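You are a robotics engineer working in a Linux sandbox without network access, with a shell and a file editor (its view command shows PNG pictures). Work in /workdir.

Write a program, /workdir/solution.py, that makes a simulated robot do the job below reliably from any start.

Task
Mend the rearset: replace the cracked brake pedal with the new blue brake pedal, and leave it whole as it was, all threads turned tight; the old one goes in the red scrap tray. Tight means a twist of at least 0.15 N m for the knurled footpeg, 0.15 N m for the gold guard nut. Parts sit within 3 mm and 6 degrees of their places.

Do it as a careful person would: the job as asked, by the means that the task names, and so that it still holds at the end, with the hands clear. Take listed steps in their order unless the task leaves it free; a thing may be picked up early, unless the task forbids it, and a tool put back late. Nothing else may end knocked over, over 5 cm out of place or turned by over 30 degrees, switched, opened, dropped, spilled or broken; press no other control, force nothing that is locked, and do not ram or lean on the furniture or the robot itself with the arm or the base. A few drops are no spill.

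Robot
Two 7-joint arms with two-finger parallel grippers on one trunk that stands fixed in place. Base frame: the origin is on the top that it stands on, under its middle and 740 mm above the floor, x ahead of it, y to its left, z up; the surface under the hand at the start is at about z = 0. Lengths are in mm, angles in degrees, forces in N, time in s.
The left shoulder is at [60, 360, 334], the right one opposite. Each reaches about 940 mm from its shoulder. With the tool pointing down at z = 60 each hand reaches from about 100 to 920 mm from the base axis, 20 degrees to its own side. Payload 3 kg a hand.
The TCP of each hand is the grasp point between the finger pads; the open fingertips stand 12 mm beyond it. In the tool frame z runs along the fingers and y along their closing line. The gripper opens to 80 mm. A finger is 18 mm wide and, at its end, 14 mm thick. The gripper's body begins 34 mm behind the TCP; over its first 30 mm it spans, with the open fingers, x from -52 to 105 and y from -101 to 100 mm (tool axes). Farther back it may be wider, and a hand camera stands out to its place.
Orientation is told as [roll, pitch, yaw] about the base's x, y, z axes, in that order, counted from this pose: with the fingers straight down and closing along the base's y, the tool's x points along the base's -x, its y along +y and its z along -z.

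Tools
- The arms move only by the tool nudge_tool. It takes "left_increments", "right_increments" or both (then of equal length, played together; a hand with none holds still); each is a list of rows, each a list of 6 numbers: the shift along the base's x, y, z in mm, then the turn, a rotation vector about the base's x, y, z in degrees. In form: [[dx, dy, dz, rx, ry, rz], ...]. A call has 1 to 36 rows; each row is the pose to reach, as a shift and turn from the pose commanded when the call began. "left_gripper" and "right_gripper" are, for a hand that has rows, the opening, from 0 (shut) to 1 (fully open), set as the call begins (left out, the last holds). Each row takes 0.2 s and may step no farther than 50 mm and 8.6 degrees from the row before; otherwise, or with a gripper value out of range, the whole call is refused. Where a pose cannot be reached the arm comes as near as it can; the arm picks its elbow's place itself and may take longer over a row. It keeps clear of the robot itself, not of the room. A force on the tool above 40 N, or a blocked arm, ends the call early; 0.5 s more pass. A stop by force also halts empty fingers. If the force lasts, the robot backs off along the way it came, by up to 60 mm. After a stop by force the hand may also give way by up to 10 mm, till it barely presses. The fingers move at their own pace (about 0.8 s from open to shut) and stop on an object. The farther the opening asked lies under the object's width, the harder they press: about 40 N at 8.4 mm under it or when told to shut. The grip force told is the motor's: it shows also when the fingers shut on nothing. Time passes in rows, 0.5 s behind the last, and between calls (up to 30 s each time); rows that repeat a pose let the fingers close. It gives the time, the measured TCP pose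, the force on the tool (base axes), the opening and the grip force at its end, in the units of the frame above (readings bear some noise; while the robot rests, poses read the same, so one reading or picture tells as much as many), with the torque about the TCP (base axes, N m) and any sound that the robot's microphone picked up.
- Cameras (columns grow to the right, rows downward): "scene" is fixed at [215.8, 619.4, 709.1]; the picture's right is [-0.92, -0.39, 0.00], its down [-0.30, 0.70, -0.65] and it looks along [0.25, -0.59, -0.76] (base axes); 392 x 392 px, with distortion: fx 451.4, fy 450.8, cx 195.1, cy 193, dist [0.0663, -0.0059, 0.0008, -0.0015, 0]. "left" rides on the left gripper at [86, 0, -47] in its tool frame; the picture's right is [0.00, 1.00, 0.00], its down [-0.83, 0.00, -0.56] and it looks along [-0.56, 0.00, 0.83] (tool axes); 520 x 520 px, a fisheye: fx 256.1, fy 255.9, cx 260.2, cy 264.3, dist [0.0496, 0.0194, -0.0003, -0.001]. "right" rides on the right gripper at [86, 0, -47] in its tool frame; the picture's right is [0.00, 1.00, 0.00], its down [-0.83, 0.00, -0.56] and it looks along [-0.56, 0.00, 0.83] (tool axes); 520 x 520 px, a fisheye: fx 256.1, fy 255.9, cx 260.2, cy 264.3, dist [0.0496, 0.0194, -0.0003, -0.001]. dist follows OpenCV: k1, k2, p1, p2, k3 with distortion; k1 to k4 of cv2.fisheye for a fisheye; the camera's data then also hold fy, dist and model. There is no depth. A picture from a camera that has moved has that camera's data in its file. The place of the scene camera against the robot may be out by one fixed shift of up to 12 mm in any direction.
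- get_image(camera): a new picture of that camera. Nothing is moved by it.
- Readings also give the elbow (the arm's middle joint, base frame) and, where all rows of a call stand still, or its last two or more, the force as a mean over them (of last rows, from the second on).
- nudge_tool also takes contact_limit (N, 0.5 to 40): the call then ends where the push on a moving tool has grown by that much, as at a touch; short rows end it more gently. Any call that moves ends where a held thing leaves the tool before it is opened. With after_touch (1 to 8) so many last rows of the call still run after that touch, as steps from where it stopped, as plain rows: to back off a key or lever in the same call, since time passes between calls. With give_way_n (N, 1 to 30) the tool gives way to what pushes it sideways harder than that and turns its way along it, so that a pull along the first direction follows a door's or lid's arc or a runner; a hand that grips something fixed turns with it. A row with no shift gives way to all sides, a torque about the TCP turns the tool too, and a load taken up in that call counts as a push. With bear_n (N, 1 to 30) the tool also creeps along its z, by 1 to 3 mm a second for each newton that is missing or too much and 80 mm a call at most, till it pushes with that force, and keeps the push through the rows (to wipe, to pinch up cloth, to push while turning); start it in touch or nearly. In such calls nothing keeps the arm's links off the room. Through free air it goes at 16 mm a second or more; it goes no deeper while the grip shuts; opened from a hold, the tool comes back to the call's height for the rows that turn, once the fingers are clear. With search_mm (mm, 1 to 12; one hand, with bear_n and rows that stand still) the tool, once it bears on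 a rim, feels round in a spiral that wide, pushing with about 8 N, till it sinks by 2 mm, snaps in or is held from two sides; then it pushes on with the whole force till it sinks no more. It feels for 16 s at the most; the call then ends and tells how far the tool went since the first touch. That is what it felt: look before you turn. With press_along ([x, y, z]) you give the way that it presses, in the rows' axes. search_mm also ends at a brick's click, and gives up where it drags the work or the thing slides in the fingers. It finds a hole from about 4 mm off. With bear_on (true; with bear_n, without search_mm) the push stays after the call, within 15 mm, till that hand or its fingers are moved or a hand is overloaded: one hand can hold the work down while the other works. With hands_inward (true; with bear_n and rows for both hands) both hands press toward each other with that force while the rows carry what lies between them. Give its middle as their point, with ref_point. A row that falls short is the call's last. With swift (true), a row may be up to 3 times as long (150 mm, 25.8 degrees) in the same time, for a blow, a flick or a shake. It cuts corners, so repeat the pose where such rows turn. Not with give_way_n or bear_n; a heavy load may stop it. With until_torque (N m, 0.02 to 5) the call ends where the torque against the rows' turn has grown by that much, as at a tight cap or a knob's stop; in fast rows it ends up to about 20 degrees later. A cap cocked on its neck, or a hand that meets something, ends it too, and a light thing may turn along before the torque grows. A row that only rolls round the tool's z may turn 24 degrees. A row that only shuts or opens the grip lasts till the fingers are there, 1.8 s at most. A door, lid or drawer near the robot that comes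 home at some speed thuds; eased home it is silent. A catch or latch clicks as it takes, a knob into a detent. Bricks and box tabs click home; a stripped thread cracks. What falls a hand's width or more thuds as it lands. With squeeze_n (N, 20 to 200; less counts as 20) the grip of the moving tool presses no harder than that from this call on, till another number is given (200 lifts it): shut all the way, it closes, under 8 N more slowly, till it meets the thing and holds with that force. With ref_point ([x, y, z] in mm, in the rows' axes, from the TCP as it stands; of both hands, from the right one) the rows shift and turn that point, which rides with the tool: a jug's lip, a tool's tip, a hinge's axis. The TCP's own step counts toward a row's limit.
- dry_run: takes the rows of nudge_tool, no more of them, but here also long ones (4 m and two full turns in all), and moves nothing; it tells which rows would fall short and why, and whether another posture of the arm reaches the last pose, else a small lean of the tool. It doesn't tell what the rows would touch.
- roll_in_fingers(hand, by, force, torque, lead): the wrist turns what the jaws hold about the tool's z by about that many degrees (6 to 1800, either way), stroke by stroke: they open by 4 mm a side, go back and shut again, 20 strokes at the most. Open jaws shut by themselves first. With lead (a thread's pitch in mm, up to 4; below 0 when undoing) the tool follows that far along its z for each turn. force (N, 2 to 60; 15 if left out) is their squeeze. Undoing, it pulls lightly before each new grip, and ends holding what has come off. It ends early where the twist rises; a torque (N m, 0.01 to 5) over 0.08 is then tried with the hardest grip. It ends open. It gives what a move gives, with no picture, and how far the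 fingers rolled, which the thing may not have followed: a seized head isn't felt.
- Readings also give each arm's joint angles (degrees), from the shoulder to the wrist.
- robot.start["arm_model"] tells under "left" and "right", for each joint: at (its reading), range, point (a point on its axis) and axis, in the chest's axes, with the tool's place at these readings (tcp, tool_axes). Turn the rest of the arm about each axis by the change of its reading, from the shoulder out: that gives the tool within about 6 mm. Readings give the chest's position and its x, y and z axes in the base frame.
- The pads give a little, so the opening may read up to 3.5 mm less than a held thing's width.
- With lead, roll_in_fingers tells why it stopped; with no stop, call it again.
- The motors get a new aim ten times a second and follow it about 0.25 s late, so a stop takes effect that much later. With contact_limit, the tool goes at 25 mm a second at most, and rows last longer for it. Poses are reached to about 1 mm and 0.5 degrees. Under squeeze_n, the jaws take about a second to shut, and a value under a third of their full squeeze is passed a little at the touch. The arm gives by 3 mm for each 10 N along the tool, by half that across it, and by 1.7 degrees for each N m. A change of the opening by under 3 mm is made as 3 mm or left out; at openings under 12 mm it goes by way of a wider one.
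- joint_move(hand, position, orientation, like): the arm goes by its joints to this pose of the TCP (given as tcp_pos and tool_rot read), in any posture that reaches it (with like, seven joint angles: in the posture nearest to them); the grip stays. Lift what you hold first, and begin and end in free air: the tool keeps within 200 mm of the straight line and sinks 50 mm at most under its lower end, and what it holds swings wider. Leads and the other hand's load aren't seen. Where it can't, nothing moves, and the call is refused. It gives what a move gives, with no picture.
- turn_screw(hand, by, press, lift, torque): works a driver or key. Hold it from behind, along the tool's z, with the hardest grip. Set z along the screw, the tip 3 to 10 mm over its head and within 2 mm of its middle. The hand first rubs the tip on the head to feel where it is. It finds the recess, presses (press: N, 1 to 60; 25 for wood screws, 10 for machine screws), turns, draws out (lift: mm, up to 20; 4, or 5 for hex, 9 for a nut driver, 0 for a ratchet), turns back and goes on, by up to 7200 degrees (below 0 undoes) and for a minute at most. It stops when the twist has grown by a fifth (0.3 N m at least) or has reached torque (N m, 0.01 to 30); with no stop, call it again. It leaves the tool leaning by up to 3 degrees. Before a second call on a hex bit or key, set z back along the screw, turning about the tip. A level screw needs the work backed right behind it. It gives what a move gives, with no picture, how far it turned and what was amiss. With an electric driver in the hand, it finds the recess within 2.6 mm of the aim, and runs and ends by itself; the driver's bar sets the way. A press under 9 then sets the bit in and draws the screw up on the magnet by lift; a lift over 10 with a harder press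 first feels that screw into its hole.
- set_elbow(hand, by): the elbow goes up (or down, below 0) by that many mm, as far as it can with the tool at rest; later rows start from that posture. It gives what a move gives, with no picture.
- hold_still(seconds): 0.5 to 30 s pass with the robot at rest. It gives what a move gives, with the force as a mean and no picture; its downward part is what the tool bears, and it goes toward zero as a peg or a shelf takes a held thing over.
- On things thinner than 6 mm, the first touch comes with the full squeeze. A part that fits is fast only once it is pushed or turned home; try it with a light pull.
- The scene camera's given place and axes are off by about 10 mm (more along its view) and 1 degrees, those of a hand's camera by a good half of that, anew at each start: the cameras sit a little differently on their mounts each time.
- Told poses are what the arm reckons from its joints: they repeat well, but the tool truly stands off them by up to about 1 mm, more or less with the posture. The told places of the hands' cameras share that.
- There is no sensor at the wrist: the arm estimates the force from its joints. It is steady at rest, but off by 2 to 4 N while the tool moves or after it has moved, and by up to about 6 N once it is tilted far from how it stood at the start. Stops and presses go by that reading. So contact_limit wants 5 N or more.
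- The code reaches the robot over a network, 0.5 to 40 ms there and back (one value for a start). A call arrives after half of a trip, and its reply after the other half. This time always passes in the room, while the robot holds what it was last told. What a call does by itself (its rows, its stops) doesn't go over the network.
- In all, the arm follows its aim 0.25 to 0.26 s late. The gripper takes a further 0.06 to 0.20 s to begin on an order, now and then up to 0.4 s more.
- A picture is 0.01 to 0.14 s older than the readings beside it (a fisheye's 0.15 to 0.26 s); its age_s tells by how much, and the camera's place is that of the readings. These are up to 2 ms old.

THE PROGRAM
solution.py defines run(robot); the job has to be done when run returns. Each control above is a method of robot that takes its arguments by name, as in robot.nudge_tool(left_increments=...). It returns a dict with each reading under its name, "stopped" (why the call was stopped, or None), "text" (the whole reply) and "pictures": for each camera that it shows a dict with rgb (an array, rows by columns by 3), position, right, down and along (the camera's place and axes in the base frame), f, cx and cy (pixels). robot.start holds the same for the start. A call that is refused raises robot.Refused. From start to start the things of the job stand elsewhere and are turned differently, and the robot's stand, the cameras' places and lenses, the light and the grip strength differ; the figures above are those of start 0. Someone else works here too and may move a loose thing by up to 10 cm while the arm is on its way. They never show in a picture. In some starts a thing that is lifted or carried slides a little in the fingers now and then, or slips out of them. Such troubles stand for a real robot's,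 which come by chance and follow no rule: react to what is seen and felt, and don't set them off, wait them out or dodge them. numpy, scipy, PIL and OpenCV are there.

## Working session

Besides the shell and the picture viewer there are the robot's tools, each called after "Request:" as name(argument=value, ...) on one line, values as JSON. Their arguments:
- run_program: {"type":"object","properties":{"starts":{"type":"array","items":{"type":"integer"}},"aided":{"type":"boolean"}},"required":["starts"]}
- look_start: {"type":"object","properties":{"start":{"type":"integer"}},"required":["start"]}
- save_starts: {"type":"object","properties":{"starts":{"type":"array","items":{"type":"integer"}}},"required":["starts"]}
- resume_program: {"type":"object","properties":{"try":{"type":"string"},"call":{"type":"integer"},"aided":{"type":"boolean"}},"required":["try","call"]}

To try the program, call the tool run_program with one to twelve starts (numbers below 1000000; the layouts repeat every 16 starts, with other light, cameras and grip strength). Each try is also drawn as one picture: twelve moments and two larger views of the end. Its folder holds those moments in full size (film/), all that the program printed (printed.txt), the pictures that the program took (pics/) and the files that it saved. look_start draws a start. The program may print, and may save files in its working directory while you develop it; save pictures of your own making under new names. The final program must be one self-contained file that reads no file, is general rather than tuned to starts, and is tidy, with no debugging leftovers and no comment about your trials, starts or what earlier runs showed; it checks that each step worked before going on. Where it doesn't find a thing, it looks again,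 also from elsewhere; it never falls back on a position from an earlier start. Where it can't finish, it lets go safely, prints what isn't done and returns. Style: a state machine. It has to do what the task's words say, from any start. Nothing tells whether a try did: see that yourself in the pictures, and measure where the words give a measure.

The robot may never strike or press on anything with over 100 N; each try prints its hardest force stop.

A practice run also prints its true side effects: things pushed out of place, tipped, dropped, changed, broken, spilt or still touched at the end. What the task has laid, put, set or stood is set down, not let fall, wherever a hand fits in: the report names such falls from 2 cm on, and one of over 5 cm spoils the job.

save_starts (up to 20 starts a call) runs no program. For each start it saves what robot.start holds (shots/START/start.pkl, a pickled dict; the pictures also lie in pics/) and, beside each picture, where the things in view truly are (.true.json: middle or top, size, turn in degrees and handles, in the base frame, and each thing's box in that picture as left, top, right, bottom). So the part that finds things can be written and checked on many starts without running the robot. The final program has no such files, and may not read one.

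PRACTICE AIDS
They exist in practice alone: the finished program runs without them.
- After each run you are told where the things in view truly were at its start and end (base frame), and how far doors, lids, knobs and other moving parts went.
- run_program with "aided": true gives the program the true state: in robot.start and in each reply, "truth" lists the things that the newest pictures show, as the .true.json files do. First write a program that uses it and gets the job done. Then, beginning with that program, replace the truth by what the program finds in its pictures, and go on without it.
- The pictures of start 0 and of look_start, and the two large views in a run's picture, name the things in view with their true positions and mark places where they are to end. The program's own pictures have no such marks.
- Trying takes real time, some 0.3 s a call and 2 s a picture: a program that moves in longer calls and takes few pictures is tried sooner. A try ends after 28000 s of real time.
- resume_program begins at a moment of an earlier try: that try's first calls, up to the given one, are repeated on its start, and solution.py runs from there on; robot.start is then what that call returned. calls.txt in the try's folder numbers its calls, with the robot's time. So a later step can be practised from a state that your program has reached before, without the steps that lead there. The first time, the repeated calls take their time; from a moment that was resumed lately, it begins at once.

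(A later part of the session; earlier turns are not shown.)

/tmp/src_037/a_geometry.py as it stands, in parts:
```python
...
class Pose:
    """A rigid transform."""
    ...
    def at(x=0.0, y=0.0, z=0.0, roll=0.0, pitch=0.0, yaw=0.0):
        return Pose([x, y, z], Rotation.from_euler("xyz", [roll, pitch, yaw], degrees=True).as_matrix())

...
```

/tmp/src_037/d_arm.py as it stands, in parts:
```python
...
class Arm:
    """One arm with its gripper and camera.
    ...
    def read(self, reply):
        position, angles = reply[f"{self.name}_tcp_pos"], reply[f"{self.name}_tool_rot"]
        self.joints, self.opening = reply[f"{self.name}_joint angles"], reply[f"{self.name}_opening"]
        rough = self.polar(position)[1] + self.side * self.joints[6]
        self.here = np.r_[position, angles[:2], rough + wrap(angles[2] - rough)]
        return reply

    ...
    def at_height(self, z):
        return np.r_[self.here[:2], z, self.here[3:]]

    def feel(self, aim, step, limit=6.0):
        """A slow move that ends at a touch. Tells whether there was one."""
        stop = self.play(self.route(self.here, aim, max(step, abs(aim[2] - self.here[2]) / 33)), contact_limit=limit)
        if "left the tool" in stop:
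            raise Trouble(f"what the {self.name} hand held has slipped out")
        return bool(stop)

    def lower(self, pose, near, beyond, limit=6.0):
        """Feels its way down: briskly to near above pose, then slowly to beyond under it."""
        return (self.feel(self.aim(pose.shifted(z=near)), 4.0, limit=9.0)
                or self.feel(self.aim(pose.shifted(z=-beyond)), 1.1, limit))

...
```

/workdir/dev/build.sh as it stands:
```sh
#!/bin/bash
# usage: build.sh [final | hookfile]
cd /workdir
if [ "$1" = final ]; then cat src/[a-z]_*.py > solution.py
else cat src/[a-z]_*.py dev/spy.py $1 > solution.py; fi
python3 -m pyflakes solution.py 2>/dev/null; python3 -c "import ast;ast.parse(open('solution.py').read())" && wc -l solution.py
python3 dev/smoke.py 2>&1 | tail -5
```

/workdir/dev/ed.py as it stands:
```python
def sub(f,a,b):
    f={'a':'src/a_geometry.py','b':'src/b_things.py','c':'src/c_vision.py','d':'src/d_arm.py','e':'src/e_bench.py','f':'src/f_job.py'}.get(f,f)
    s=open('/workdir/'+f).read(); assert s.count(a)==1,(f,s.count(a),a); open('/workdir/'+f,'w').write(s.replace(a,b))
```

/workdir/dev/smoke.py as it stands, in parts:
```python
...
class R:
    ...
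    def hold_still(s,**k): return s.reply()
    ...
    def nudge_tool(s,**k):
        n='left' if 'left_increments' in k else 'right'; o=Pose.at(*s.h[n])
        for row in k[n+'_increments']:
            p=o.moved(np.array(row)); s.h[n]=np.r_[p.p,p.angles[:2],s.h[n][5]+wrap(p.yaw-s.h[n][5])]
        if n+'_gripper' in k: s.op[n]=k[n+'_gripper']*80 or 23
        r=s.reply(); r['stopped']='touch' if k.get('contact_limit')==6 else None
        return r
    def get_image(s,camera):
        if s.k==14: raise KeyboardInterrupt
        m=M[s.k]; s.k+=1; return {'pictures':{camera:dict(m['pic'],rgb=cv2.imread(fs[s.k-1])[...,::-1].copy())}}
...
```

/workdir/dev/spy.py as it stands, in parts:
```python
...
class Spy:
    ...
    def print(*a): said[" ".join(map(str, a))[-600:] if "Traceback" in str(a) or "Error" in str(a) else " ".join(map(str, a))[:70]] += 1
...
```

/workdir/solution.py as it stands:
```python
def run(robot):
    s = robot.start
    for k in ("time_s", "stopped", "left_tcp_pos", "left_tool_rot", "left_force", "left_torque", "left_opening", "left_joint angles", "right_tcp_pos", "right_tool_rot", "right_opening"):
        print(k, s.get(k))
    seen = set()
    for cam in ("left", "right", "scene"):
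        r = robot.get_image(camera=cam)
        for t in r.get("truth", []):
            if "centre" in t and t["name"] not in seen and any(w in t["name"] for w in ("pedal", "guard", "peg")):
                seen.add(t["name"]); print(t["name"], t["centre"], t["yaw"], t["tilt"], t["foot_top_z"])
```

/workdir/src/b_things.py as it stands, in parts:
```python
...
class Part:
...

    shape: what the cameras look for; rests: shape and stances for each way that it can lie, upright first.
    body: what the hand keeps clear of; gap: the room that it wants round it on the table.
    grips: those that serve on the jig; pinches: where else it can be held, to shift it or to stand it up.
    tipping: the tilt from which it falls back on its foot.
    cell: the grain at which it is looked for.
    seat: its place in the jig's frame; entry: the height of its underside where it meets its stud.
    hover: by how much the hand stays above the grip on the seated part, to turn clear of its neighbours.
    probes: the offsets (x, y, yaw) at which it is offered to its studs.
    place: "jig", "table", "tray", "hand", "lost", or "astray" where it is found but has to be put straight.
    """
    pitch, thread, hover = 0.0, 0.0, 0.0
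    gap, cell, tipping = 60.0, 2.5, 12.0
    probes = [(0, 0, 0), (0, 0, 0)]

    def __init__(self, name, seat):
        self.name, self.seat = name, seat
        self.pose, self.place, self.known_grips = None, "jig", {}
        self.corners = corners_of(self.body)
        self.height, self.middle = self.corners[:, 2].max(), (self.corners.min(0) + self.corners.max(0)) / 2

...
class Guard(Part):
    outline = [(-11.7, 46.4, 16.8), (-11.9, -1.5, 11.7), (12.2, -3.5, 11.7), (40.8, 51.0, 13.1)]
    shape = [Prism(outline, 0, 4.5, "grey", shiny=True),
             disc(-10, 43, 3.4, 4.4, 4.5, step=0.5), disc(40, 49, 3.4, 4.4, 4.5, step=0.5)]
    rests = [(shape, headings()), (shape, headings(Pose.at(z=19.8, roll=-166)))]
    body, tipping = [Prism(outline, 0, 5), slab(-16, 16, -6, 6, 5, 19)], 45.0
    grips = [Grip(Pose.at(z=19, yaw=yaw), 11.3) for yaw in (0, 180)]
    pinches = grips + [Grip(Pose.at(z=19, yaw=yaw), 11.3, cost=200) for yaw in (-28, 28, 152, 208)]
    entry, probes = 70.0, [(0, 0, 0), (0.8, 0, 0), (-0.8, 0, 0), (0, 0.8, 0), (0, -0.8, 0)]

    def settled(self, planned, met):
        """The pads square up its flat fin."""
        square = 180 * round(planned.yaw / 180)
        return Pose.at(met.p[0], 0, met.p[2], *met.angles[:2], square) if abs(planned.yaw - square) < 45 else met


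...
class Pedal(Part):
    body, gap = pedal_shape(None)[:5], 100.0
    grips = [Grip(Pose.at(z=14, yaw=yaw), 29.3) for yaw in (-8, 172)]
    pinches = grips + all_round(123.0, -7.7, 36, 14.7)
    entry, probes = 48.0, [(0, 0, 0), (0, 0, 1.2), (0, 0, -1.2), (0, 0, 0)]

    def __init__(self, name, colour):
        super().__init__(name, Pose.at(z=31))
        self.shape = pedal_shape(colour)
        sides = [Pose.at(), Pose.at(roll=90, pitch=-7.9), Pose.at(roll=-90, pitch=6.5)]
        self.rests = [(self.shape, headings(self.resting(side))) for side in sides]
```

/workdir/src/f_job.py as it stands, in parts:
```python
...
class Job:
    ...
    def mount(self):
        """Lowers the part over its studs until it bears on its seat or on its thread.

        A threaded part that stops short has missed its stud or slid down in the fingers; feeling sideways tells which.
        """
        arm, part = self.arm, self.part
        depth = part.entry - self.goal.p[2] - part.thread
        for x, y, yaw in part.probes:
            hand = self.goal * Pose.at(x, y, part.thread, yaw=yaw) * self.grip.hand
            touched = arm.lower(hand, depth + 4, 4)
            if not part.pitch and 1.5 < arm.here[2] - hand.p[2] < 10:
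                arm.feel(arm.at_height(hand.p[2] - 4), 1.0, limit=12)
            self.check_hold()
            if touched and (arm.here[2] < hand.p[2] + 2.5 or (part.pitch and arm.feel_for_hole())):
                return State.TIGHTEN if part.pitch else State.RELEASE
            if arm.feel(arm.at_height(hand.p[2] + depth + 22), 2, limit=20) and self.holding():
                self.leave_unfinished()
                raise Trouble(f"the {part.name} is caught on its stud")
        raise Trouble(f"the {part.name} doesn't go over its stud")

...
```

Request:
resume_program(try="037_start91", call=313, aided=true)

```text
start 91: the program ran to its end; ended at 620 s after 3 calls; force stops 0; side effects: rs pedal is still touched; picture: runs/040_start91/film.png
truly, at the start (base frame, mm): blue brake pedal middle [358.0, -211.0, 23.0], turned -67.0 degrees; heel guard middle [252.0, 19.0, 64.0], turned -91.0 degrees; knurled footpeg middle [223.0, -31.0, 87.0], turned -91.0 degrees; gold guard nut middle [271.0, 42.0, 66.0], turned -91.0 degrees; gold guard nut middle [276.0, -9.0, 66.0], turned -91.0 degrees; cracked brake pedal middle [218.0, -70.0, 53.0], turned -91.0 degrees; red scrap tray top [289.0, 207.0, 4.0], turned -91.0 degrees; awning degreaser can middle [629.0, 440.0, 107.0], turned -91.0 degrees; rearset leaflet middle [558.0, 3.0, 133.0], turned -89.0 degrees; steel drip pan middle [454.0, 444.0, 10.0], turned -91.0 degrees; red scrap tray middle [289.0, 207.0, 15.0], turned -91.0 degrees; awning silicone spray can middle [607.0, -520.0, 107.0], turned -91.0 degrees
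truly, at the end (base frame, mm): blue brake pedal middle [219.0, -70.0, 65.0], turned -91.0 degrees; heel guard middle [495.0, -353.0, 10.0], turned -120.0 degrees; knurled footpeg middle [419.0, 89.0, 40.0], turned 13.0 degrees; gold guard nut middle [401.0, -90.0, 8.0], turned 113.0 degrees; gold guard nut middle [421.0, -150.0, 8.0], turned 112.0 degrees; cracked brake pedal middle [290.0, 207.0, 27.0], turned 179.0 degrees; red scrap tray middle [289.0, 207.0, 15.0], turned -91.0 degrees; rearset leaflet middle [558.0, 3.0, 133.0], turned -89.0 degrees; awning silicone spray can middle [607.0, -520.0, 107.0], turned -91.0 degrees; awning copper paste tin middle [487.0, -522.0, 34.0], turned -91.0 degrees; steel drip pan middle [432.0, -516.0, 10.0], turned -91.0 degrees
time_s 619.9
stopped stopped in row 11 (left hand): the force on the tool changed by as much as was asked; the commanded pose now lies on the row's line, as far along as the tool got
left_tcp_pos [223.7, -31.2, 57.2]
left_tool_rot [0.1, -0.4, -99.6]
left_force [0.6, 0.4, 1.1]
left_torque [-0.08, 0.16, 0.2]
left_opening 29.2
left_joint angles [53.4, 15.8, 11.3, 150.6, -12.2, 13.8, -23.5]
right_tcp_pos [428.2, -618.1, 429.9]
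right_tool_rot [0.2, 0.1, -34.9]
right_opening 47.2
blue brake pedal [219.0, -70.0, 65.0] -91.0 2 [39.0, 91.0]
heel guard [495.0, -353.0, 10.0] -120.0 0 [0.0, 19.0]
knurled footpeg [419.0, 89.0, 40.0] 13.0 0 [0.0, 80.0]
gold guard nut [401.0, -90.0, 8.0] 113.0 0 [0.0, 15.0]
cracked brake pedal [290.0, 207.0, 27.0] 179.0 0 [4.0, 50.0]
```

```bash
cd /workdir && cat src/a_geometry.py src/b_things.py src/c_vision.py src/d_arm.py > solution.py && cat >> solution.py <<'EOF'

def run(robot):
    arm = Arm(robot, "left")
    def tell(tag, r=None):
        r = r or robot.hold_still(seconds=0.5)
        print(tag, r["left_tcp_pos"], r["left_tool_rot"], r["left_force"], r["left_torque"], (r["stopped"] or "")[:40])
    def truth():
        r = robot.get_image(camera="left")
        for t in r.get("truth", []):
            if "centre" in t and "blue" in t["name"]: print("   ", t["centre"], t["yaw"], t["tilt"], t["foot_top_z"])
    tell("start"); truth()
    for i in range(14):
        r = arm.read(robot.nudge_tool(left_increments=[[0,0,-1,0,0,0]]*3))
        tell(i, r)
        if r["left_force"][2] > 20: break
    truth()
EOF
```

```text
(no output)
```

Request:
resume_program(try="037_start91", call=313, aided=true)

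```text
start 91: the program ran to its end; ended at 637 s after 17 calls; force stops 0; side effects: rs pedal is still touched; picture: runs/041_start91/film.png
truly, at the start (base frame, mm): blue brake pedal middle [358.0, -211.0, 23.0], turned -67.0 degrees; heel guard middle [252.0, 19.0, 64.0], turned -91.0 degrees; knurled footpeg middle [223.0, -31.0, 87.0], turned -91.0 degrees; gold guard nut middle [271.0, 42.0, 66.0], turned -91.0 degrees; gold guard nut middle [276.0, -9.0, 66.0], turned -91.0 degrees; cracked brake pedal middle [218.0, -70.0, 53.0], turned -91.0 degrees; red scrap tray top [289.0, 207.0, 4.0], turned -91.0 degrees; awning degreaser can middle [629.0, 440.0, 107.0], turned -91.0 degrees; rearset leaflet middle [558.0, 3.0, 133.0], turned -89.0 degrees; steel drip pan middle [454.0, 444.0, 10.0], turned -91.0 degrees; red scrap tray middle [289.0, 207.0, 15.0], turned -91.0 degrees; awning silicone spray can middle [607.0, -520.0, 107.0], turned -91.0 degrees
truly, at the end (base frame, mm): blue brake pedal middle [219.0, -70.0, 53.0], turned -91.0 degrees; heel guard middle [495.0, -353.0, 10.0], turned -120.0 degrees; knurled footpeg middle [419.0, 89.0, 40.0], turned 13.0 degrees; gold guard nut middle [401.0, -90.0, 8.0], turned 113.0 degrees; gold guard nut middle [421.0, -150.0, 8.0], turned 112.0 degrees; red scrap tray middle [289.0, 207.0, 15.0], turned -91.0 degrees; rearset leaflet middle [558.0, 3.0, 133.0], turned -89.0 degrees; awning silicone spray can middle [607.0, -520.0, 107.0], turned -91.0 degrees; awning copper paste tin middle [487.0, -522.0, 34.0], turned -91.0 degrees; steel drip pan middle [432.0, -516.0, 10.0], turned -91.0 degrees
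start [223.6, -31.1, 57.0] [0.1, -0.4, -99.6] [0.3, 0.1, 0.3] [-0.08, 0.15, 0.19] 
    [219.0, -70.0, 64.0] -91.0 2 [39.0, 90.0]
0 [223.7, -31.2, 56.7] [0.0, -0.2, -99.5] [0.9, 3.9, 0.6] [0.01, 0.06, 0.21] 
1 [223.8, -31.4, 55.5] [0.0, -0.2, -99.5] [2.7, 2.9, -0.2] [0.05, 0.18, 0.19] 
2 [223.6, -31.1, 54.0] [0.0, -0.2, -99.5] [2.5, 2.8, 0.1] [0.07, 0.16, 0.17] 
3 [223.7, -31.0, 52.9] [0.0, -0.2, -99.5] [3.1, 3.9, 0.1] [-0.03, 0.19, 0.19] 
4 [223.7, -31.0, 52.8] [0.0, -0.2, -99.5] [3.1, 3.8, 0.0] [-0.03, 0.19, 0.19] 
5 [223.5, -31.0, 51.8] [0.0, -0.2, -99.5] [2.9, 4.9, 0.5] [-0.13, 0.11, 0.18] 
6 [223.8, -31.0, 50.8] [0.0, -0.2, -99.5] [2.7, 5.6, 0.8] [-0.15, 0.11, 0.17] 
7 [223.7, -31.1, 49.6] [0.0, -0.2, -99.5] [1.9, 5.9, 1.8] [-0.19, -0.01, 0.14] 
8 [223.6, -31.0, 48.7] [0.0, -0.3, -99.5] [1.9, 6.1, 2.7] [-0.15, 0.01, 0.11] 
9 [223.8, -31.0, 47.7] [0.0, -0.3, -99.5] [2.4, 6.0, 3.0] [-0.15, 0.07, 0.13] 
10 [223.8, -30.9, 46.6] [0.0, -0.3, -99.5] [3.0, 5.7, 2.7] [-0.16, 0.13, 0.16] 
11 [223.7, -30.8, 45.6] [0.0, -0.3, -99.5] [2.2, 4.6, 1.7] [-0.08, 0.05, 0.14] 
12 [223.7, -30.8, 45.1] [0.1, -0.4, -99.5] [2.1, 5.8, 3.2] [-0.22, 0.06, 0.11] 
13 [223.5, -31.0, 44.8] [0.1, -0.5, -99.6] [1.5, 6.6, 6.6] [-0.28, 0.03, 0.11] 
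    [219.0, -70.0, 53.0] -91.0 1 [28.0, 78.0]
```

```bash
cd /workdir && cat src/a_geometry.py src/b_things.py src/c_vision.py src/d_arm.py > solution.py && cat >> solution.py <<'EOF'

def run(robot):
    arm = Arm(robot, "left")
    def tell(tag, r=None):
        r = r or robot.hold_still(seconds=0.5)
        print(tag, r["left_tcp_pos"], r["left_tool_rot"], r["left_force"], r["left_torque"], r["left_opening"])
    def truth():
        r = robot.get_image(camera="left")
        for t in r.get("truth", []):
            if "centre" in t and "blue" in t["name"]: print("   ", t["centre"], t["yaw"], t["tilt"], t["foot_top_z"])
    for yaw in (0, 1.2, -1.2, 2.5, -2.5, 4, -4):
        hand = Pose.at(223.2, -31.2, 45, yaw=-99.5 + yaw)
        t = arm.lower(hand, 21, 4); tell(f"yaw {yaw} {t}")
        if arm.here[2] > 46.5:
            t = arm.feel(arm.at_height(41), 1.0, limit=6); tell(f"   again {t}")
            truth()
        t = arm.feel(arm.at_height(84), 2, limit=20)
        if t: print("caught"); break
    truth()
EOF
```

```text
(no output)
```

Request:
resume_program(try="037_start91", call=314, aided=true)

```text
start 91: the program ran to its end; ended at 709 s after 47 calls; force stops 0; side effects: rs pedal is still touched; picture: runs/042_start91/film.png
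truly, at the start (base frame, mm): blue brake pedal middle [358.0, -211.0, 23.0], turned -67.0 degrees; heel guard middle [252.0, 19.0, 64.0], turned -91.0 degrees; knurled footpeg middle [223.0, -31.0, 87.0], turned -91.0 degrees; gold guard nut middle [271.0, 42.0, 66.0], turned -91.0 degrees; gold guard nut middle [276.0, -9.0, 66.0], turned -91.0 degrees; cracked brake pedal middle [218.0, -70.0, 53.0], turned -91.0 degrees; red scrap tray top [289.0, 207.0, 4.0], turned -91.0 degrees; awning degreaser can middle [629.0, 440.0, 107.0], turned -91.0 degrees; rearset leaflet middle [558.0, 3.0, 133.0], turned -89.0 degrees; steel drip pan middle [454.0, 444.0, 10.0], turned -91.0 degrees; red scrap tray middle [289.0, 207.0, 15.0], turned -91.0 degrees; awning silicone spray can middle [607.0, -520.0, 107.0], turned -91.0 degrees
truly, at the end (base frame, mm): blue brake pedal middle [215.0, -72.0, 85.0], turned -94.0 degrees; heel guard middle [495.0, -353.0, 10.0], turned -120.0 degrees; knurled footpeg middle [419.0, 89.0, 40.0], turned 13.0 degrees; gold guard nut middle [401.0, -90.0, 8.0], turned 113.0 degrees; gold guard nut middle [421.0, -150.0, 8.0], turned 112.0 degrees; cracked brake pedal middle [290.0, 207.0, 27.0], turned 179.0 degrees; red scrap tray top [289.0, 207.0, 4.0], turned -91.0 degrees; red scrap tray middle [289.0, 207.0, 15.0], turned -91.0 degrees; rearset leaflet middle [558.0, 3.0, 133.0], turned -89.0 degrees; awning silicone spray can middle [607.0, -520.0, 107.0], turned -91.0 degrees; awning copper paste tin middle [487.0, -522.0, 34.0], turned -91.0 degrees; steel drip pan middle [432.0, -516.0, 10.0], turned -91.0 degrees
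yaw 0 True [223.7, -31.3, 44.6] [0.0, -0.1, -99.5] [0.5, 1.1, -0.3] [-0.2, 0.03, 0.18] 29.2
yaw 1.2 True [223.6, -31.7, 53.3] [0.3, 0.3, -98.1] [1.2, 2.3, -1.8] [-0.37, -0.04, 0.19] 29.2
   again True [223.4, -31.7, 52.6] [0.3, 0.4, -98.1] [2.3, 2.0, -0.3] [-0.26, 0.07, 0.15] 29.2
    [219.0, -73.0, 54.0] -89.0 11 [14.0, 94.0]
yaw -1.2 True [223.8, -31.6, 52.6] [0.1, -0.1, -101.0] [0.7, 1.1, 0.5] [-0.27, 0.14, 0.3] 29.2
   again True [223.8, -31.6, 52.6] [0.1, -0.1, -101.0] [0.7, 1.0, 0.5] [-0.27, 0.14, 0.29] 29.2
    [217.0, -72.0, 54.0] -92.0 10 [15.0, 94.0]
yaw 2.5 True [223.6, -31.6, 52.9] [0.0, -0.2, -96.9] [0.9, 0.7, 1.5] [-0.08, 0.26, 0.23] 29.2
   again True [223.6, -31.6, 52.9] [0.0, -0.2, -96.9] [0.9, 0.9, 1.4] [-0.11, 0.26, 0.24] 29.2
    [220.0, -73.0, 54.0] -87.0 11 [13.0, 94.0]
yaw -2.5 True [223.7, -31.7, 52.9] [-0.1, 0.1, -102.0] [-0.1, 0.0, 0.6] [0.03, -0.11, 0.11] 29.2
   again True [223.7, -31.7, 52.9] [-0.1, 0.1, -102.0] [0.0, 0.0, 0.7] [0.02, -0.11, 0.12] 29.2
    [217.0, -72.0, 54.0] -93.0 11 [13.0, 95.0]
yaw 4 True [223.6, -31.6, 52.4] [-0.1, 0.0, -95.3] [0.7, -1.4, -0.5] [0.18, 0.06, 0.19] 29.2
   again True [223.6, -31.6, 52.4] [-0.1, 0.0, -95.3] [0.8, -1.4, -0.4] [0.18, 0.06, 0.19] 29.2
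    [221.0, -73.0, 54.0] -86.0 11 [13.0, 95.0]
yaw -4 True [223.5, -31.5, 52.8] [0.2, -0.1, -103.3] [2.6, -0.8, -1.6] [-0.26, 0.2, 0.31] 29.2
   again True [223.5, -31.5, 52.8] [0.2, -0.1, -103.3] [2.5, -0.8, -1.6] [-0.26, 0.18, 0.31] 29.2
    [216.0, -72.0, 54.0] -94.0 11 [13.0, 95.0]
    [215.0, -72.0, 85.0] -94.0 11 [44.0, 126.0]
```

```bash
cd /workdir && cat dev/ed.py && python3 - <<'EOF'
exec(open('dev/ed.py').read())
sub('b', """    probes: the offsets (x, y, yaw) at which it is offered to its studs.
""", """    probes: the offsets (x, y, yaw) at which it is offered to its studs.
    snug: the height above its seat from which it may bind on them and is pushed home.
""")
sub('b', "    pitch, thread, hover = 0.0, 0.0, 0.0\n", "    pitch, thread, hover, snug = 0.0, 0.0, 0.0, 0.0\n")
sub('b', "    entry, probes = 70.0, [(0, 0, 0), (0.8", "    entry, snug, probes = 70.0, 10.0, [(0, 0, 0), (0.8")
sub('b', "    entry, probes = 48.0, [(0, 0, 0), (0, 0, 1.2)", "    entry, snug, probes = 48.0, 15.0, [(0, 0, 0), (0, 0, 1.2)")
sub('f', "            if not part.pitch and 1.5 < arm.here[2] - hand.p[2] < 10:", "            if 1.5 < arm.here[2] - hand.p[2] < part.snug:")
EOF
dev/build.sh final; cp -r src /tmp/src_043; ls runs/025_start2 runs/032_start59; grep -n "^[A-Z]" runs/025_start2/log.txt | awk -F: '$1>0' | grep -n "heel" | sed -n 1,60p | cut -c1-110 | tr '\n' ';'; cat dev/at.py
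```

```text
def sub(f,a,b):
    f={'a':'src/a_geometry.py','b':'src/b_things.py','c':'src/c_vision.py','d':'src/d_arm.py','e':'src/e_bench.py','f':'src/f_job.py'}.get(f,f)
    s=open('/workdir/'+f).read(); assert s.count(a)==1,(f,s.count(a),a); open('/workdir/'+f,'w').write(s.replace(a,b))
1516 solution.py
smoke ok
runs/025_start2:
calls.txt
film
film.png
log.txt
meta.pkl
pics
printed.txt
solution.py

runs/032_start59:
calls.txt
film
film.png
log.txt
meta.pkl
pics
printed.txt
solution.py
87:593:SIGHT heel guard t=697;88:596:GRASP heel guard t=697;89:605:LIFT heel guard t=708;90:608:CARRY heel guard t=709;91:613:DROP heel guard [ 450. -165.  111.    0.    0.   54.] jig [130. 175. 111.];93:616:RECOVER heel guard t=714;94:620:PLAN heel guard t=716;95:622:SEARCH heel guard t=716;96:630:PLAN heel guard t=725;97:632:PLAN heel guard t=725;106:671:SIGHT heel guard t=756;107:674:GRASP heel guard t=756;108:682:TROUBLE the jaws shut to 0.0 mm on the heel guard;109:684:RECOVER heel guard t=771;110:688:PLAN heel guard t=774;111:690:SEARCH heel guard t=774;112:698:PLAN heel guard t=784;113:700:PLAN heel guard t=784;115:704:PLAN heel guard t=784;124:747:SIGHT heel guard t=830;125:750:GRASP heel guard t=830;126:759:LIFT heel guard t=842;127:762:CARRY heel guard t=844;128:768:LAY heel guard t=850;129:772:RELEASE heel guard t=854;130:776:VERIFY heel guard t=857;131:779:SEARCH heel guard t=857;132:790:PLAN heel guard t=870;133:795:SIGHT heel guard t=881;134:798:GRASP heel guard t=881;135:804:TROUBLE the jaws shut to 0.0 mm on the heel guard;136:806:RECOVER heel guard t=892;137:810:PLAN heel guard t=895;138:812:SEARCH heel guard t=895;139:825:PLAN heel guard t=918;140:830:SIGHT heel guard t=930;141:833:GRASP heel guard t=930;142:839:TROUBLE the jaws shut to 53.8 mm on the heel guard;143:841:RECOVER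 heel guard t=942;144:845:FAILED heel guard;145:846:PLAN heel guard t=944;"""at(run, n): the job as it stood at the first picture after call n."""
__name__='x'
exec(open('/workdir/dev/offline.py').read())
import warnings; warnings.simplefilter('ignore')
def at(run,n):
    f,job=setup(run); m=next(m for m in metas(run) if m['n']>=n)
    for p in job.parts: p.pose=UP(m['poses'][p.name][0]); p.place=m['poses'][p.name][1]
    job.arm=next(a for a in job.arms if a.name==m['cam']); job.arm.here=f.h[m['cam']]=m['here'].copy(); job.part=next(p for p in job.parts if p.name==m['part'])
    return f,job
def holds(job,part,n=8):
    job.bench.set(job.bodies(without=part)); a,b=part.grips_at(part.pose); print('grips',len(a),len(b)); H=[]
    for arm in job.arms:
        for g in [*a,*b]:
            h=part.pose*g.hand; H.append((round(min(9999,job.ease(part,part.place,arm,g,h)+g.cost)),arm.name,g in a,P(h),'strain',round(min(9999,arm.strain(h))),'palm',round(job.bench.rise_needed(h(arm.palm_points(h)))),'fing',round(job.bench.rise_needed(h(g.fingers))),'c',round(g.cost),'st',round(g.stance.tilt)))
    for h in sorted(H,key=lambda h:(h[0],h[5]))[:n]: print(*h)
```

```bash
cd /workdir && cat src/a_geometry.py src/e_bench.py; sed -n 290,340p src/f_job.py
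```

```text
"""Mend the rearset: swap the cracked brake pedal for the blue one.

The hand cameras are calibrated on the jig. Footpeg, nuts and heel guard are taken off and
parked on free table, the old pedal is laid in the scrap tray, and all is built up again
round the new pedal. The footpeg comes off first and goes on last, as it stands in the way
of a hand that turns the nuts.

Lengths are in mm, angles in degrees. The "hand frame" has its origin at the TCP and is
parallel to the base frame when the tool's roll, pitch and yaw are zero.
"""
import contextlib
import enum
import functools
import itertools
import math

import cv2
import numpy as np
from scipy.optimize import least_squares
from scipy.spatial.transform import Rotation


class Trouble(Exception):
    """A step did not go as it should."""


class OutOfReach(Trouble):
    """The hand has stopped short of its aim without touching anything."""


# ---------------------------------------------------------------------------- geometry

def first(items):
    return items[0]


def wrap(angle):
    return (angle + 180.0) % 360.0 - 180.0


def ramp(value, zero, one):
    return np.clip((value - zero) / (one - zero), 0, 1)


class Pose:
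    """A rigid transform."""

    def __init__(self, p, R):
        self.p, self.R = np.array(p, float), R

    @staticmethod
    def at(x=0.0, y=0.0, z=0.0, roll=0.0, pitch=0.0, yaw=0.0):
        return Pose([x, y, z], Rotation.from_euler("xyz", [roll, pitch, yaw], degrees=True).as_matrix())

    def __call__(self, points):
        return np.asarray(points, float) @ self.R.T + self.p

    def __mul__(self, other):
        return Pose(self(other.p), self.R @ other.R)

    def inverse(self):
        return Pose(-self.p @ self.R, self.R.T)

    def moved(self, step):
        """Shifted by step[:3] and turned about its own origin by the rotation vector step[3:]."""
        return Pose(self.p + step[:3], Rotation.from_rotvec(step[3:], degrees=True).as_matrix() @ self.R)

    def shifted(self, x=0.0, y=0.0, z=0.0):
        return Pose(self.p + [x, y, z], self.R)

    @property
    def angles(self):
        return Rotation.from_matrix(self.R).as_euler("xyz", degrees=True)

    @property
    def yaw(self):
        return math.degrees(math.atan2(self.R[1, 0], self.R[0, 0]))

    @property
    def tilt(self):
        return math.degrees(math.acos(np.clip(self.R[2, 2], -1, 1)))


def headings(stance=Pose.at(), step=6):
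    """The stance turned about the upright, all the way round."""
    return [Pose.at(yaw=yaw) * stance for yaw in range(0, 360, step)]


class Prism:
    """An upright prism; its outline runs anticlockwise round the circles (x, y, radius).

    colour names the class of pixels that it shows as (None: any edge will do). Shiny sides
    mirror what is round them, so only the rim of the face in view is trusted for fine work.
    """

    def __init__(self, circles, z0, z1, colour=None, shiny=False, step=1.5):
        self.z0, self.z1, self.colour, self.shiny, self.step = z0, z1, colour, shiny, step
        circles = np.array(circles, float)
        if len(circles) == 1:
            starts, ends = [0.0], [2 * math.pi]
        else:
            dx, dy, dr = (np.roll(circles, -1, 0) - circles).T
            ends = np.arctan2(dy, dx) - np.arccos(-dr / np.hypot(dx, dy))
            starts = np.roll(ends, 1)
            ends = starts + (ends - starts) % (2 * math.pi)
        arcs = []
        for (x, y, radius), start, end in zip(circles, starts, ends):
            t = np.linspace(start, end, 64)
            arcs.append(np.c_[x + radius * np.cos(t), y + radius * np.sin(t)])
        line = np.vstack(arcs + [arcs[0][:1]])
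        run = np.r_[0, np.cumsum(np.linalg.norm(np.diff(line, axis=0), axis=1))]
        t = np.linspace(0, run[-1], max(24, int(run[-1] / step)), endpoint=False)
        self.ring = np.c_[np.interp(t, run, line[:, 0]), np.interp(t, run, line[:, 1])]
        along = np.roll(self.ring, -1, 0) - np.roll(self.ring, 1, 0)
        self.along = np.c_[along / np.linalg.norm(along, axis=1)[:, None], np.zeros(len(t))]
        self.outward = np.cross(self.along, [0, 0, 1.0])

    def level(self, z):
        return np.c_[self.ring, np.full(len(self.ring), z)]

    def corners(self):
        return np.vstack([self.level(self.z0), self.level(self.z1)])

    def silhouette(self, eye, fine=False):
        """Points of the outline as seen from eye, with their tangents and outward normals."""
        up = np.array([0, 0, 1.0])
        facing = ((eye - self.level(0)) * self.outward).sum(1) > 0
        top, bottom = facing != (eye[2] > self.z1), facing != (eye[2] < self.z0)
        if fine and self.shiny and not self.z0 < eye[2] < self.z1:
            sight = self.level(self.z1) - eye
            narrow = np.abs((sight * self.outward).sum(1) / sight[:, 2]) * (self.z1 - self.z0) < 0.4
            rim, none = ~facing | narrow, np.zeros_like(facing)
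            top, bottom = (rim, none) if eye[2] > self.z1 else (none, rim)
            facing = none
        points = [self.level(self.z1)[top], self.level(self.z0)[bottom]]
        tangents = [self.along[top], self.along[bottom]]
        outward = [self.outward[top] + up, self.outward[bottom] - up]
        heights = np.arange(self.z0 + self.step, self.z1 - self.step / 2, self.step)
        for i in np.flatnonzero(facing != np.roll(facing, 1)):
            points.append(np.r_[self.ring[i], 0] + heights[:, None] * up)
            tangents.append(np.tile(up, (len(heights), 1)))
            outward.append(np.tile(self.outward[i], (len(heights), 1)))
        points, tangents, outward = np.vstack(points), np.vstack(tangents), np.vstack(outward)
        normals = np.cross(tangents, points - eye)
        normals *= (np.sign((normals * outward).sum(1)) / np.linalg.norm(normals, axis=1))[:, None]
        return points, tangents, normals


def disc(x, y, radius, z0, z1, colour=None, **kind):
    return Prism([(x, y, radius)], z0, z1, colour, **kind)


def slab(x0, x1, y0, y1, z0, z1, colour=None, radius=2.0, **kind):
    corners = [(x1 - radius, y0 + radius), (x1 - radius, y1 - radius),
               (x0 + radius, y1 - radius), (x0 + radius, y0 + radius)]
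    return Prism([(x, y, radius) for x, y in corners], z0, z1, colour, **kind)


def block_points(x0, x1, y0, y1, z, step=9.0):
    """A grid of points over a level rectangle."""
    xs = np.linspace(x0, x1, math.ceil(abs(x1 - x0) / step) + 1)
    ys = np.linspace(y0, y1, math.ceil(abs(y1 - y0) / step) + 1)
    return np.array([(x, y, z) for x in xs for y in ys])


def corners_of(prisms):
    return np.vstack([prism.corners()[::3] for prism in prisms])


# ---------------------------------------------------------------------------- planning

class Bench:
    """A map of the heights on the table. Bodies are pairs of prisms and their pose."""
    CELL = 5.0
    XS, YS = np.arange(-100, 900, CELL), np.arange(-850, 850, CELL)
    MARGINS = (5, 15, 25)

    def __init__(self, views, bodies):
        """What is neither green nor a known body is taken to rise steeply from its near edge.

        Wide things may overhang the green at their sides, and shiny rims mirror it, so both get a margin.
        """
        bare = self.paint(bodies, 15) > 0
        for view in views:
            bare |= view.from_above("table", self.XS, self.YS, 0) > 0.6
        unknown = cv2.morphologyEx(np.uint8(~bare), cv2.MORPH_OPEN, np.ones((3, 3), np.uint8))
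        inward = cv2.distanceTransform(unknown, cv2.DIST_L2, 5) * self.CELL
        onward = np.zeros(unknown.shape)
        for column in range(unknown.shape[1]):
            onward[:, column] = (onward[:, column - 1] + self.CELL) * unknown[:, column]
        large = self.grown(np.uint8(inward > 25), 25)
        wide = cv2.morphologyEx(unknown, cv2.MORPH_OPEN, self.sideways(100))
        depth = np.maximum.reduce([inward, onward * large, cv2.dilate(onward * wide, self.sideways(40))])
        self.clutter = np.clip(2 * depth, 22 * cv2.dilate(large, self.sideways(45)), 280)
        self.heights = self.padded = self.room = None

    def cells(self, points):
        index = np.rint((np.asarray(points)[..., :2] - [self.XS[0], self.YS[0]]) / self.CELL).astype(int)
        return np.clip(index[..., 1], 0, len(self.YS) - 1), np.clip(index[..., 0], 0, len(self.XS) - 1)

    def sideways(self, reach):
        return np.ones((2 * round(reach / self.CELL) + 1, 1), np.uint8)

    def grown(self, heights, margin):
        size = 2 * round(margin / self.CELL) + 1
        return cv2.dilate(heights, cv2.getStructuringElement(cv2.MORPH_ELLIPSE, (size, size)))

    def paint(self, bodies, margin=0):
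        heights = np.zeros((len(self.YS), len(self.XS)))
        solids = [pose(prism.corners()) for prisms, pose in bodies for prism in prisms]
        for corners in sorted(solids, key=lambda solid: solid[:, 2].max()):
            rows, columns = self.cells(corners)
            cv2.fillConvexPoly(heights, cv2.convexHull(np.int32(np.c_[columns, rows])), corners[:, 2].max() + 2)
        return self.grown(heights, margin)

    def set(self, bodies):
        self.heights = np.maximum(self.clutter, self.paint(bodies))
        self.padded = [self.grown(self.heights, margin) for margin in self.MARGINS]
        self.room = cv2.distanceTransform(np.uint8(self.heights == 0), cv2.DIST_L2, 5) * self.CELL

    def room_at(self, points):
        """How far it is from each point to the edge of the bare table."""
        return self.room[self.cells(points)]

    def rise_needed(self, points, level=0):
        """By how much the points have to go up to be clear of everything."""
        return (self.padded[level][self.cells(points)] - points[:, 2]).max()

    def crowding(self, point):
        """The mean height of what stands within a hand's span of point."""
        return np.minimum(self.heights[self.cells(block_points(-100, 100, -100, 100, 0) + point)], 100).mean()

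    def squeeze(self, points):
        """How tight a place the points are in: 0 with room all round, much more where they may touch."""
        rises = [self.rise_needed(points, level) for level in range(len(self.MARGINS))]
        return 300 + 20 * rises[0] if rises[0] > 0 else 60 * sum(rise > 0 for rise in rises)



    def single_out(self, part, view):
        """The view without the other parts, some of which have the same colour."""
        for other in self.lying_parts(without=part):
            view.ignore(other.shape, other.pose)
        return view

    @staticmethod
    def find_anywhere(name, shape, views):
        for view in views:
            pose = find(view, shape, headings(), (290, 0), 420, cell=3.5)
            if pose:
                return pose
        raise Trouble(f"the {name} is not to be seen")

    def find_tray(self):
        arm = self.arm
        self.tray = self.find_anywhere("tray", TRAY, itertools.chain([self.look_down_on(self.tray.p)], self.overviews([arm])))

    def in_tray(self, part, pose):
        corners = self.tray.inverse()(pose(part.corners))
        return (np.abs(corners[:, :2]) < [72, 112]).all() and corners[:, 2].min() < TRAY_FLOOR + 6

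    def locate(self, part, hand):
        """The pose of part, which should stand on the table under hand, from close by; None if it isn't there."""
        view = self.look_from(Pose.at(*hand.p[:2], part.height + 55, yaw=hand.yaw) * Pose.at(45))
        stances = [Pose.at(yaw=part.pose.yaw)] if part.pitch else headings()
        return find(self.single_out(part, view), part.shape, stances, part.pose.p, 35, part.cell)

    def out_of_place(self, parts):
        """Those of the parts that a look at the jig doesn't show in their seats."""
        view = self.look_from(self.arm.twisted(self.jig([0, 10, 180]), 0) * Pose.at(20))
        amiss = []
        for part in parts:
            seat = self.seat(part, self.arm)
            pose, agreement = fit([view], part.shape, seat, LEVEL[:2], reaches=(4, 2, 2))
            if agreement < 0.15 or np.linalg.norm(pose.p - seat.p) > 3:
                amiss.append(part)
        return amiss

    def clues(self, part):
        """Poses that part may have: where it was last, then what looks most like it in one wide view after another."""
        def untried(points):
            apart = np.linalg.norm(points[..., None, :] - np.array([pose.p[:2] for pose in tried]), axis=-1)
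            return (apart.min(-1) > 40) & (points[..., 0] > 50) & (self.bench.clutter[self.bench.cells(points)] < 30)

        tried = [part.pose]
        yield part.pose
        arms = sorted(self.arms, key=lambda arm: arm is not self.arm)
        for view in itertools.chain([self.look_down_on(part.pose.p)], self.overviews(arms)):
            self.single_out(part, view)
```

```bash
cd /workdir && grep -n -A14 -m1 "TROUBLE" runs/032_start59/log.txt | cut -c1-230; grep -n -m3 -A16 "^SEARCH" runs/032_start59/log.txt | grep -E "PIC|=|T |^[0-9]+-[A-Z]" | cut -c1-230 | head -20; sed -n 610,632p runs/025_start2/log.txt | cut -c1-200; cat dev/offline.py | head -60
```

```text
335:TROUBLE the right arm stopped in row 4 (right hand): the held thing left the tool
336-      T heel [277.0, 98.0, 47.0] -81.0 tilt 129 [-2.0, 96.0] inhand [  65.6  -49.4 -148.6] -170.0
337-RECOVER heel guard t=515
338-  253 516 R nudg 1x[0.0, 0.0, 0.0, 0.0, 0.0, 0.0] {'squeeze_n': 200, 'gripper': 0.37} -> [226.7, 33.6, 195.7] [0.1, 0.1, 89.0] F [0.9, -0.1, -0.5] op 29.0 j [-44, 21, 108, 149, -30, 43, 0]  
339-  254 518 R nudg 4x[0.0, 0.0, 45.0, 0.0, 0.0, 0.0]  -> [226.9, 33.9, 241.1] [0.1, 0.0, 89.0] F [-0.9, -1.4, 0.1] op 29.0 j [-49, 28, 116, 146, -32, 52, 2]  
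340-  255 520 R nudg 6x[0.0, -0.0, 188.9, 0.0, 0.0, 0.0]  -> [226.1, 33.3, 429.4] [0.1, 0.0, 89.1] F [1.1, -0.7, -0.8] op 29.0 j [-54, 38, 134, 128, -26, 82, 2]  
341-  256 524 R nudg 22x[203.9, -653.3, 0.6, -0.1, -0.1, -124.1]  -> [430.0, -619.7, 430.6] [0.2, -0.1, -35.0] F [0.8, -0.1, 1.1] op 29.0 j [-129, 57, 122, 121, -46, 95, 38]  
342-  257 529 R join  {'position': [430.0, -619.7, 430.0], 'orientation': [0, 0, -35.06470550301119], 'like': [-35.06470550301119, -15, 0, 120, 0, 75, 0]} -> [429.8, -619.3, 429.7] [-0.2, 0.2, -34.9] F [0.1, -0.3, -0.6] op 29.0 j 
343-      T heel [257.0, 85.0, 12.0] -110.0 tilt 160 [-16.0, 39.0] inhand [-543.2  480.2 -417.9] -75.1
344-PLAN heel guard t=529
345-   = right heel guard lost pose [226.67, 33.63, 0.0, 0.0, 0.0, -91.0] grip [0.13, 0.0, 18.9, 0.0, 0.1, 180.0]  goal [480.0, -330.0, 0.0, 0.0, 0.0, -120.0] table cpu 0.0
346-SEARCH heel guard t=529
347-  258 534 R nudg 21x[-161.0, 663.9, 0.0, 0.3, -0.2, 88.3]  -> [268.6, 43.9, 429.3] [0.0, -0.2, 53.0] F [1.0, -0.7, 1.1] op 29.0 j [13, -27, 42, 124, 18, 77, -6]  
348-  259 536 R nudg 8x[0.2, 0.7, -273.3, -0.2, 0.1, 0.4]  -> [269.2, 45.1, 156.5] [0.2, 0.1, 53.8] F [0.3, -1.7, 2.8] op 29.0 j [6, 4, 56, 146, -6, 32, 13]  
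349-  261 PIC right
346:SEARCH heel guard t=529
349-  261 PIC right
351-  264 PIC right
352-   = right heel guard astray pose [234.47, 71.62, 17.16, -12.03, -15.75, -22.78] grip [0.13, 0.0, 18.9, 0.0, 0.1, 180.0]  goal [480.0, -330.0, 0.0, 0.0, 0.0, -120.0] table cpu 1.7
353-      T heel [257.0, 85.0, 12.0] -110.0 tilt 160 [-16.0, 39.0] inhand [ -17.   -63.8 -144.7] 86.8
354-PLAN heel guard t=542
355-   = right heel guard astray pose [234.47, 71.62, 17.16, -12.03, -15.75, -22.78] grip [0.0, 0.0, 19.0, 0.0, 0.0, 180.0]  goal [480.0, -330.0, 0.0, 0.0, 0.0, -120.0] table cpu 0.1
356-SIGHT heel guard t=542
357-   = right heel guard astray pose [234.47, 71.62, 17.16, -12.03, -15.75, -22.78] grip [0.0, 0.0, 19.0, 0.0, 0.0, 180.0]  goal [480.0, -330.0, 0.0, 0.0, 0.0, -120.0] table cpu 0.0
358-      T heel [257.0, 85.0, 12.0] -110.0 tilt 160 [-16.0, 39.0] inhand [ -17.   -63.8 -144.7] 86.8
359-GRASP heel guard t=542
368:SEARCH heel guard t=549
372-  273 PIC right
374-  276 PIC right
375-   = right heel guard astray pose [280.45, 92.36, 25.33, -162.74, -10.25, -109.55] grip [0.0, 0.0, 19.0, 0.0, 0.0, 180.0]  goal [480.0, -330.0, 0.0, 0.0, 0.0, -120.0] table cpu 1.7
376-      T heel [257.0, 85.0, 12.0] -110.0 tilt 160 [-16.0, 39.0] inhand [-33.3  -5.7 -79.9] -166.7
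377-PLAN heel guard t=559
378-   = right heel guard astray pose [280.45, 92.36, 25.33, -162.74, -10.25, -109.55] grip [0.0, 0.0, 19.0, 0.0, 0.0, 180.0] aside goal [480.0, -330.0, 0.0, 0.0, 0.0, -120.0] table cpu 0.0
379-SHOVE heel guard t=559
380-TROUBLE no hand can get at the heel guard
  398 712 R nudg 7x[169.3, -144.7, -0.4, -0.0, 0.0, -35.6]  -> [430.0, -132.5, 111.2] [-0.1, 0.2, 59.6] F [-0.8, -3.5, -0.7] op 11.2 j [0, 8, 30, 150, -10, 24, -21]  
  399 713 R nudg 2x[19.7, -32.5, 0.0, -0.0, 0.1, -5.9] {'gripper': 0.39} -> [449.8, -165.4, 111.1] [0.0, 0.2, 53.7] F [0.8, -4.7, 0.7] op 31.2 j [-3, 8, 28, 150, -9, 24, -20]  
  400 714 R nudg 1x[0.0, 0.0, 0.0, 0.0, 0.0, 0.0] {'squeeze_n': 200, 'gripper': 0.0} -> [449.6, -165.2, 111.0] [0.0, 0.2, 53.7] F [0.6, -5.6, 0.4] op 0.0 j [-3, 8, 28, 150, -9, 24, -20]  
DROP heel guard [ 450. -165.  111.    0.    0.   54.] jig [130. 175. 111.]
TROUBLE -
      T heel [414.0, -230.0, 5.0] -18.0 tilt 166 [-14.0, 23.0] inhand [ -72.9   -9.7 -106.3] -71.7
RECOVER heel guard t=714
  401 715 R nudg 1x[0.0, 0.0, 0.0, 0.0, 0.0, 0.0] {'squeeze_n': 200, 'gripper': 0.37} -> [449.6, -165.2, 111.0] [0.0, 0.2, 53.7] F [0.6, -5.8, 0.5] op 29.0 j [-3, 8, 28, 150, -9, 24, -20]  
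  402 716 R nudg 4x[0.0, 0.0, 45.0, 0.0, 0.0, 0.0]  -> [449.0, -164.9, 156.1] [0.0, 0.2, 53.7] F [-0.7, -0.4, 0.7] op 29.0 j [-3, 0, 30, 150, 0, 31, -27]  
      T heel [414.0, -230.0, 5.0] -18.0 tilt 166 [-14.0, 23.0] inhand [ -72.7  -10.3 -151.4] -71.7
PLAN heel guard t=716
   = right heel guard lost pose [449.33, -165.57, 0.0, 0.0, 0.0, -126.3] grip [-0.49, 0.0, 19.2, 0.0, 0.3, 180.0]  goal [500.0, -310.0, 0.0, 0.0, 0.0, -150.0] table cpu 0.0
SEARCH heel guard t=716
  403 718 R nudg 7x[41.7, -18.7, 0.0, 0.1, -0.2, -40.8]  -> [491.2, -183.7, 156.4] [0.0, 0.4, 12.9] F [-1.9, -2.1, -0.4] op 29.0 j [-4, 4, 26, 144, -3, 33, 12]  
  404 720 R nudg 3x[-0.5, 0.1, -52.4, 0.1, -0.4, 0.0]  -> [490.8, -183.2, 103.8] [0.2, -0.1, 12.9] F [-0.3, -3.2, 0.0] op 29.0 j [-2, 13, 23, 144, -11, 25, 17]  
  406 PIC right
  407 724 R nudg 16x[-45.5, 18.1, 0.3, -0.2, -0.2, 110.0]  -> [444.7, -165.6, 104.1] [-0.2, 0.1, 123.0] F [-1.3, -3.7, -0.2] op 29.0 j [-21, 11, 45, 150, -20, 23, -82]  
  409 PIC right
   = right heel guard astray pose [407.65, -205.05, 19.8, -166.0, 0.0, -17.3] grip [-0.49, 0.0, 19.2, 0.0, 0.3, 180.0]  goal [500.0, -310.0, 0.0, 0.0, 0.0, -150.0] table cpu 1.7
      T heel [414.0, -230.0, 5.0] -18.0 tilt 166 [-14.0, 23.0] inhand [-37.4  61.1 -98.9] -140.9
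PLAN heel guard t=725
   = right heel guard astray pose [407.65, -205.05, 19.8, -166.0, 0.0, -17.3] grip [-0.49, 0.0, 19.2, 0.0, 0.3, 180.0]  goal [500.0, -310.0, 0.0, 0.0, 0.0, -150.0] table cpu 1.1
PLAN heel guard t=725
exec(open('/workdir/dev/lib.py').read())
class Fake:
    wall=999
    class Refused(Exception): pass
    def __init__(s):
        s.h={'left':np.array([300.,0,330,0,0,0]),'right':np.array([430.,-620,430,0,0,-35])}; s.op={'left':80,'right':80}; s.start=s.reply(); s.paths=[]; s.t=0; s.state=''
    def reply(s,stop=None):
        r={'stopped':stop}
        for n,h in s.h.items():
            side=1 if n=='left' else -1; az=math.degrees(math.atan2(h[1]-360*side,h[0]-60))
            r[n+'_tcp_pos']=h[:3].tolist(); r[n+'_tool_rot']=[h[3],h[4],wrap(h[5])]; r[n+'_joint angles']=[0]*6+[(h[5]-az)*side]; r[n+'_opening']=s.op[n]; r[n+'_force']=[0,0,0]
        return r
    def hold_still(s,**k): return s.reply()
    def set_elbow(s,**k): return s.reply()
    def dry_run(s,**k): return {'text':'every row is in reach'}
    def nudge_tool(s,**k):
        n='left' if 'left_increments' in k else 'right'; o=Pose.at(*s.h[n]); prev=np.zeros(6)
        assert len(k[n+'_increments'])<=36
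        for row in k[n+'_increments']:
            row=np.array(row); assert np.linalg.norm(row[:3]-prev[:3])<=50 and np.linalg.norm(row[3:]-prev[3:])<=8.6; prev=row
            p=o.moved(row); s.h[n]=np.r_[p.p,p.angles[:2],s.h[n][5]+wrap(p.yaw-s.h[n][5])]; s.t+=.2
            if s.job.part and s.job.part.place=='hand': s.paths.append(s.h[n].copy())
            pts=np.vstack([s.job.hand_points(p),p(disc(0,0,60,0,175,step=20).level(175))])
            s.wall=min(s.wall,600-s.job.jig.inverse()(pts)[:,1].max())
            for t in s.things:
                q=Pose.at(*t['centre'][:2],yaw=t['yaw']).inverse()(pts); sx,sy,sz=t['size']
                top=sz*np.clip(0.5+q[:,1]/sy+0.08,0,1) if 'leaflet' in t['name'] else t['centre'][2]+sz/2
                d=np.max([abs(q[:,0])-sx/2,abs(q[:,1])-sy/2,(q[:,2]-top)*(.6 if 'leaflet' in t['name'] else 1)],0).min()
                if d<min(s.clear.values(),default=999): s.worst=(t['name'][-12:],t['centre'],t['size'],t['yaw'],s.state,s.job.part.name,s.h[n].round().tolist())
                s.clear[t['name'][-5:]]=min(s.clear.get(t['name'][-5:],999),round(d))
        s.t+=.5
        if n+'_gripper' in k: s.op[n]=k[n+'_gripper']*80 or s.job.grip.width
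        return s.reply()
def setup(run):
    f=Fake(); job=f.job=Job(f); c=cal(run); M=[m for m in metas(run) if m['state']=='survey']
    views=[mview(run,m,c[m['cam']][0]) for m in M]
    for a in job.arms: a.mount,a.jig=c[a.name]
    job.jig=c['left'][1]; job.arm=job.arms[1]; job.arms[0].resting=True
    for p in job.parts: p.pose=UP(M[-1]['poses'][p.name][0]); p.place=M[-1]['poses'][p.name][1]
    job.tray=job.find_anywhere('tray',TRAY,views[7:]); job.bench=Bench(views,job.bodies())
    f.things=list({(t['name'],tuple(t['centre'])):t for m in M for t in m['truth'] or [] if 'centre' in t and any(k in t['name'] for k in('pan','leaflet','awning'))}.values()); f.clear={}
    return f,job
def picture(job,f,extra):
    job.bench.set(job.bodies()); h=job.bench.padded[0]
    im=cv2.applyColorMap(np.uint8(np.clip(np.sqrt(h/280)*255,0,255)),cv2.COLORMAP_VIRIDIS)[...,::-1]
    im=cv2.resize(im,None,fx=2.5,fy=2.5,interpolation=cv2.INTER_NEAREST).copy()
    px=lambda p:np.int32(np.round((np.asarray(p)[...,:2]-[-100,-850])/2+1))
    for body,pose,col in extra:
        for pr in body: cv2.polylines(im,[px(pose(pr.level(0)))],True,col,1)
    for p in f.paths: cv2.circle(im,tuple(px(p).tolist()),1,(255,255,255),-1)
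    return im[170:680,40:340].transpose(1,0,2)[::-1,::-1]
if __name__=='__main__':
    ims=[]; find0=find; find=lambda v,*a,**k: v.pose if isinstance(v,Part) else find0(v,*a,**k)
    for run in sys.argv[1:]:
        f,job=setup(run); extra=[(job.new.body,job.new.pose,(0,200,255))]; out=[]; t0=time.time()
        for a in job.arms: a.look=lambda: None
        job.single_out=lambda part,view: part
        job.find_tray=lambda: job.look_down_on(job.tray.p)
        def uns():
            a=job.arm; a.go(a.aim(a.twisted(a.here[:3]+[0,0,8],30))); job.grip=Grip(Pose.at(z=job.part.grips[0].hand.p[2]),job.grip.width); return State.LIFT
```

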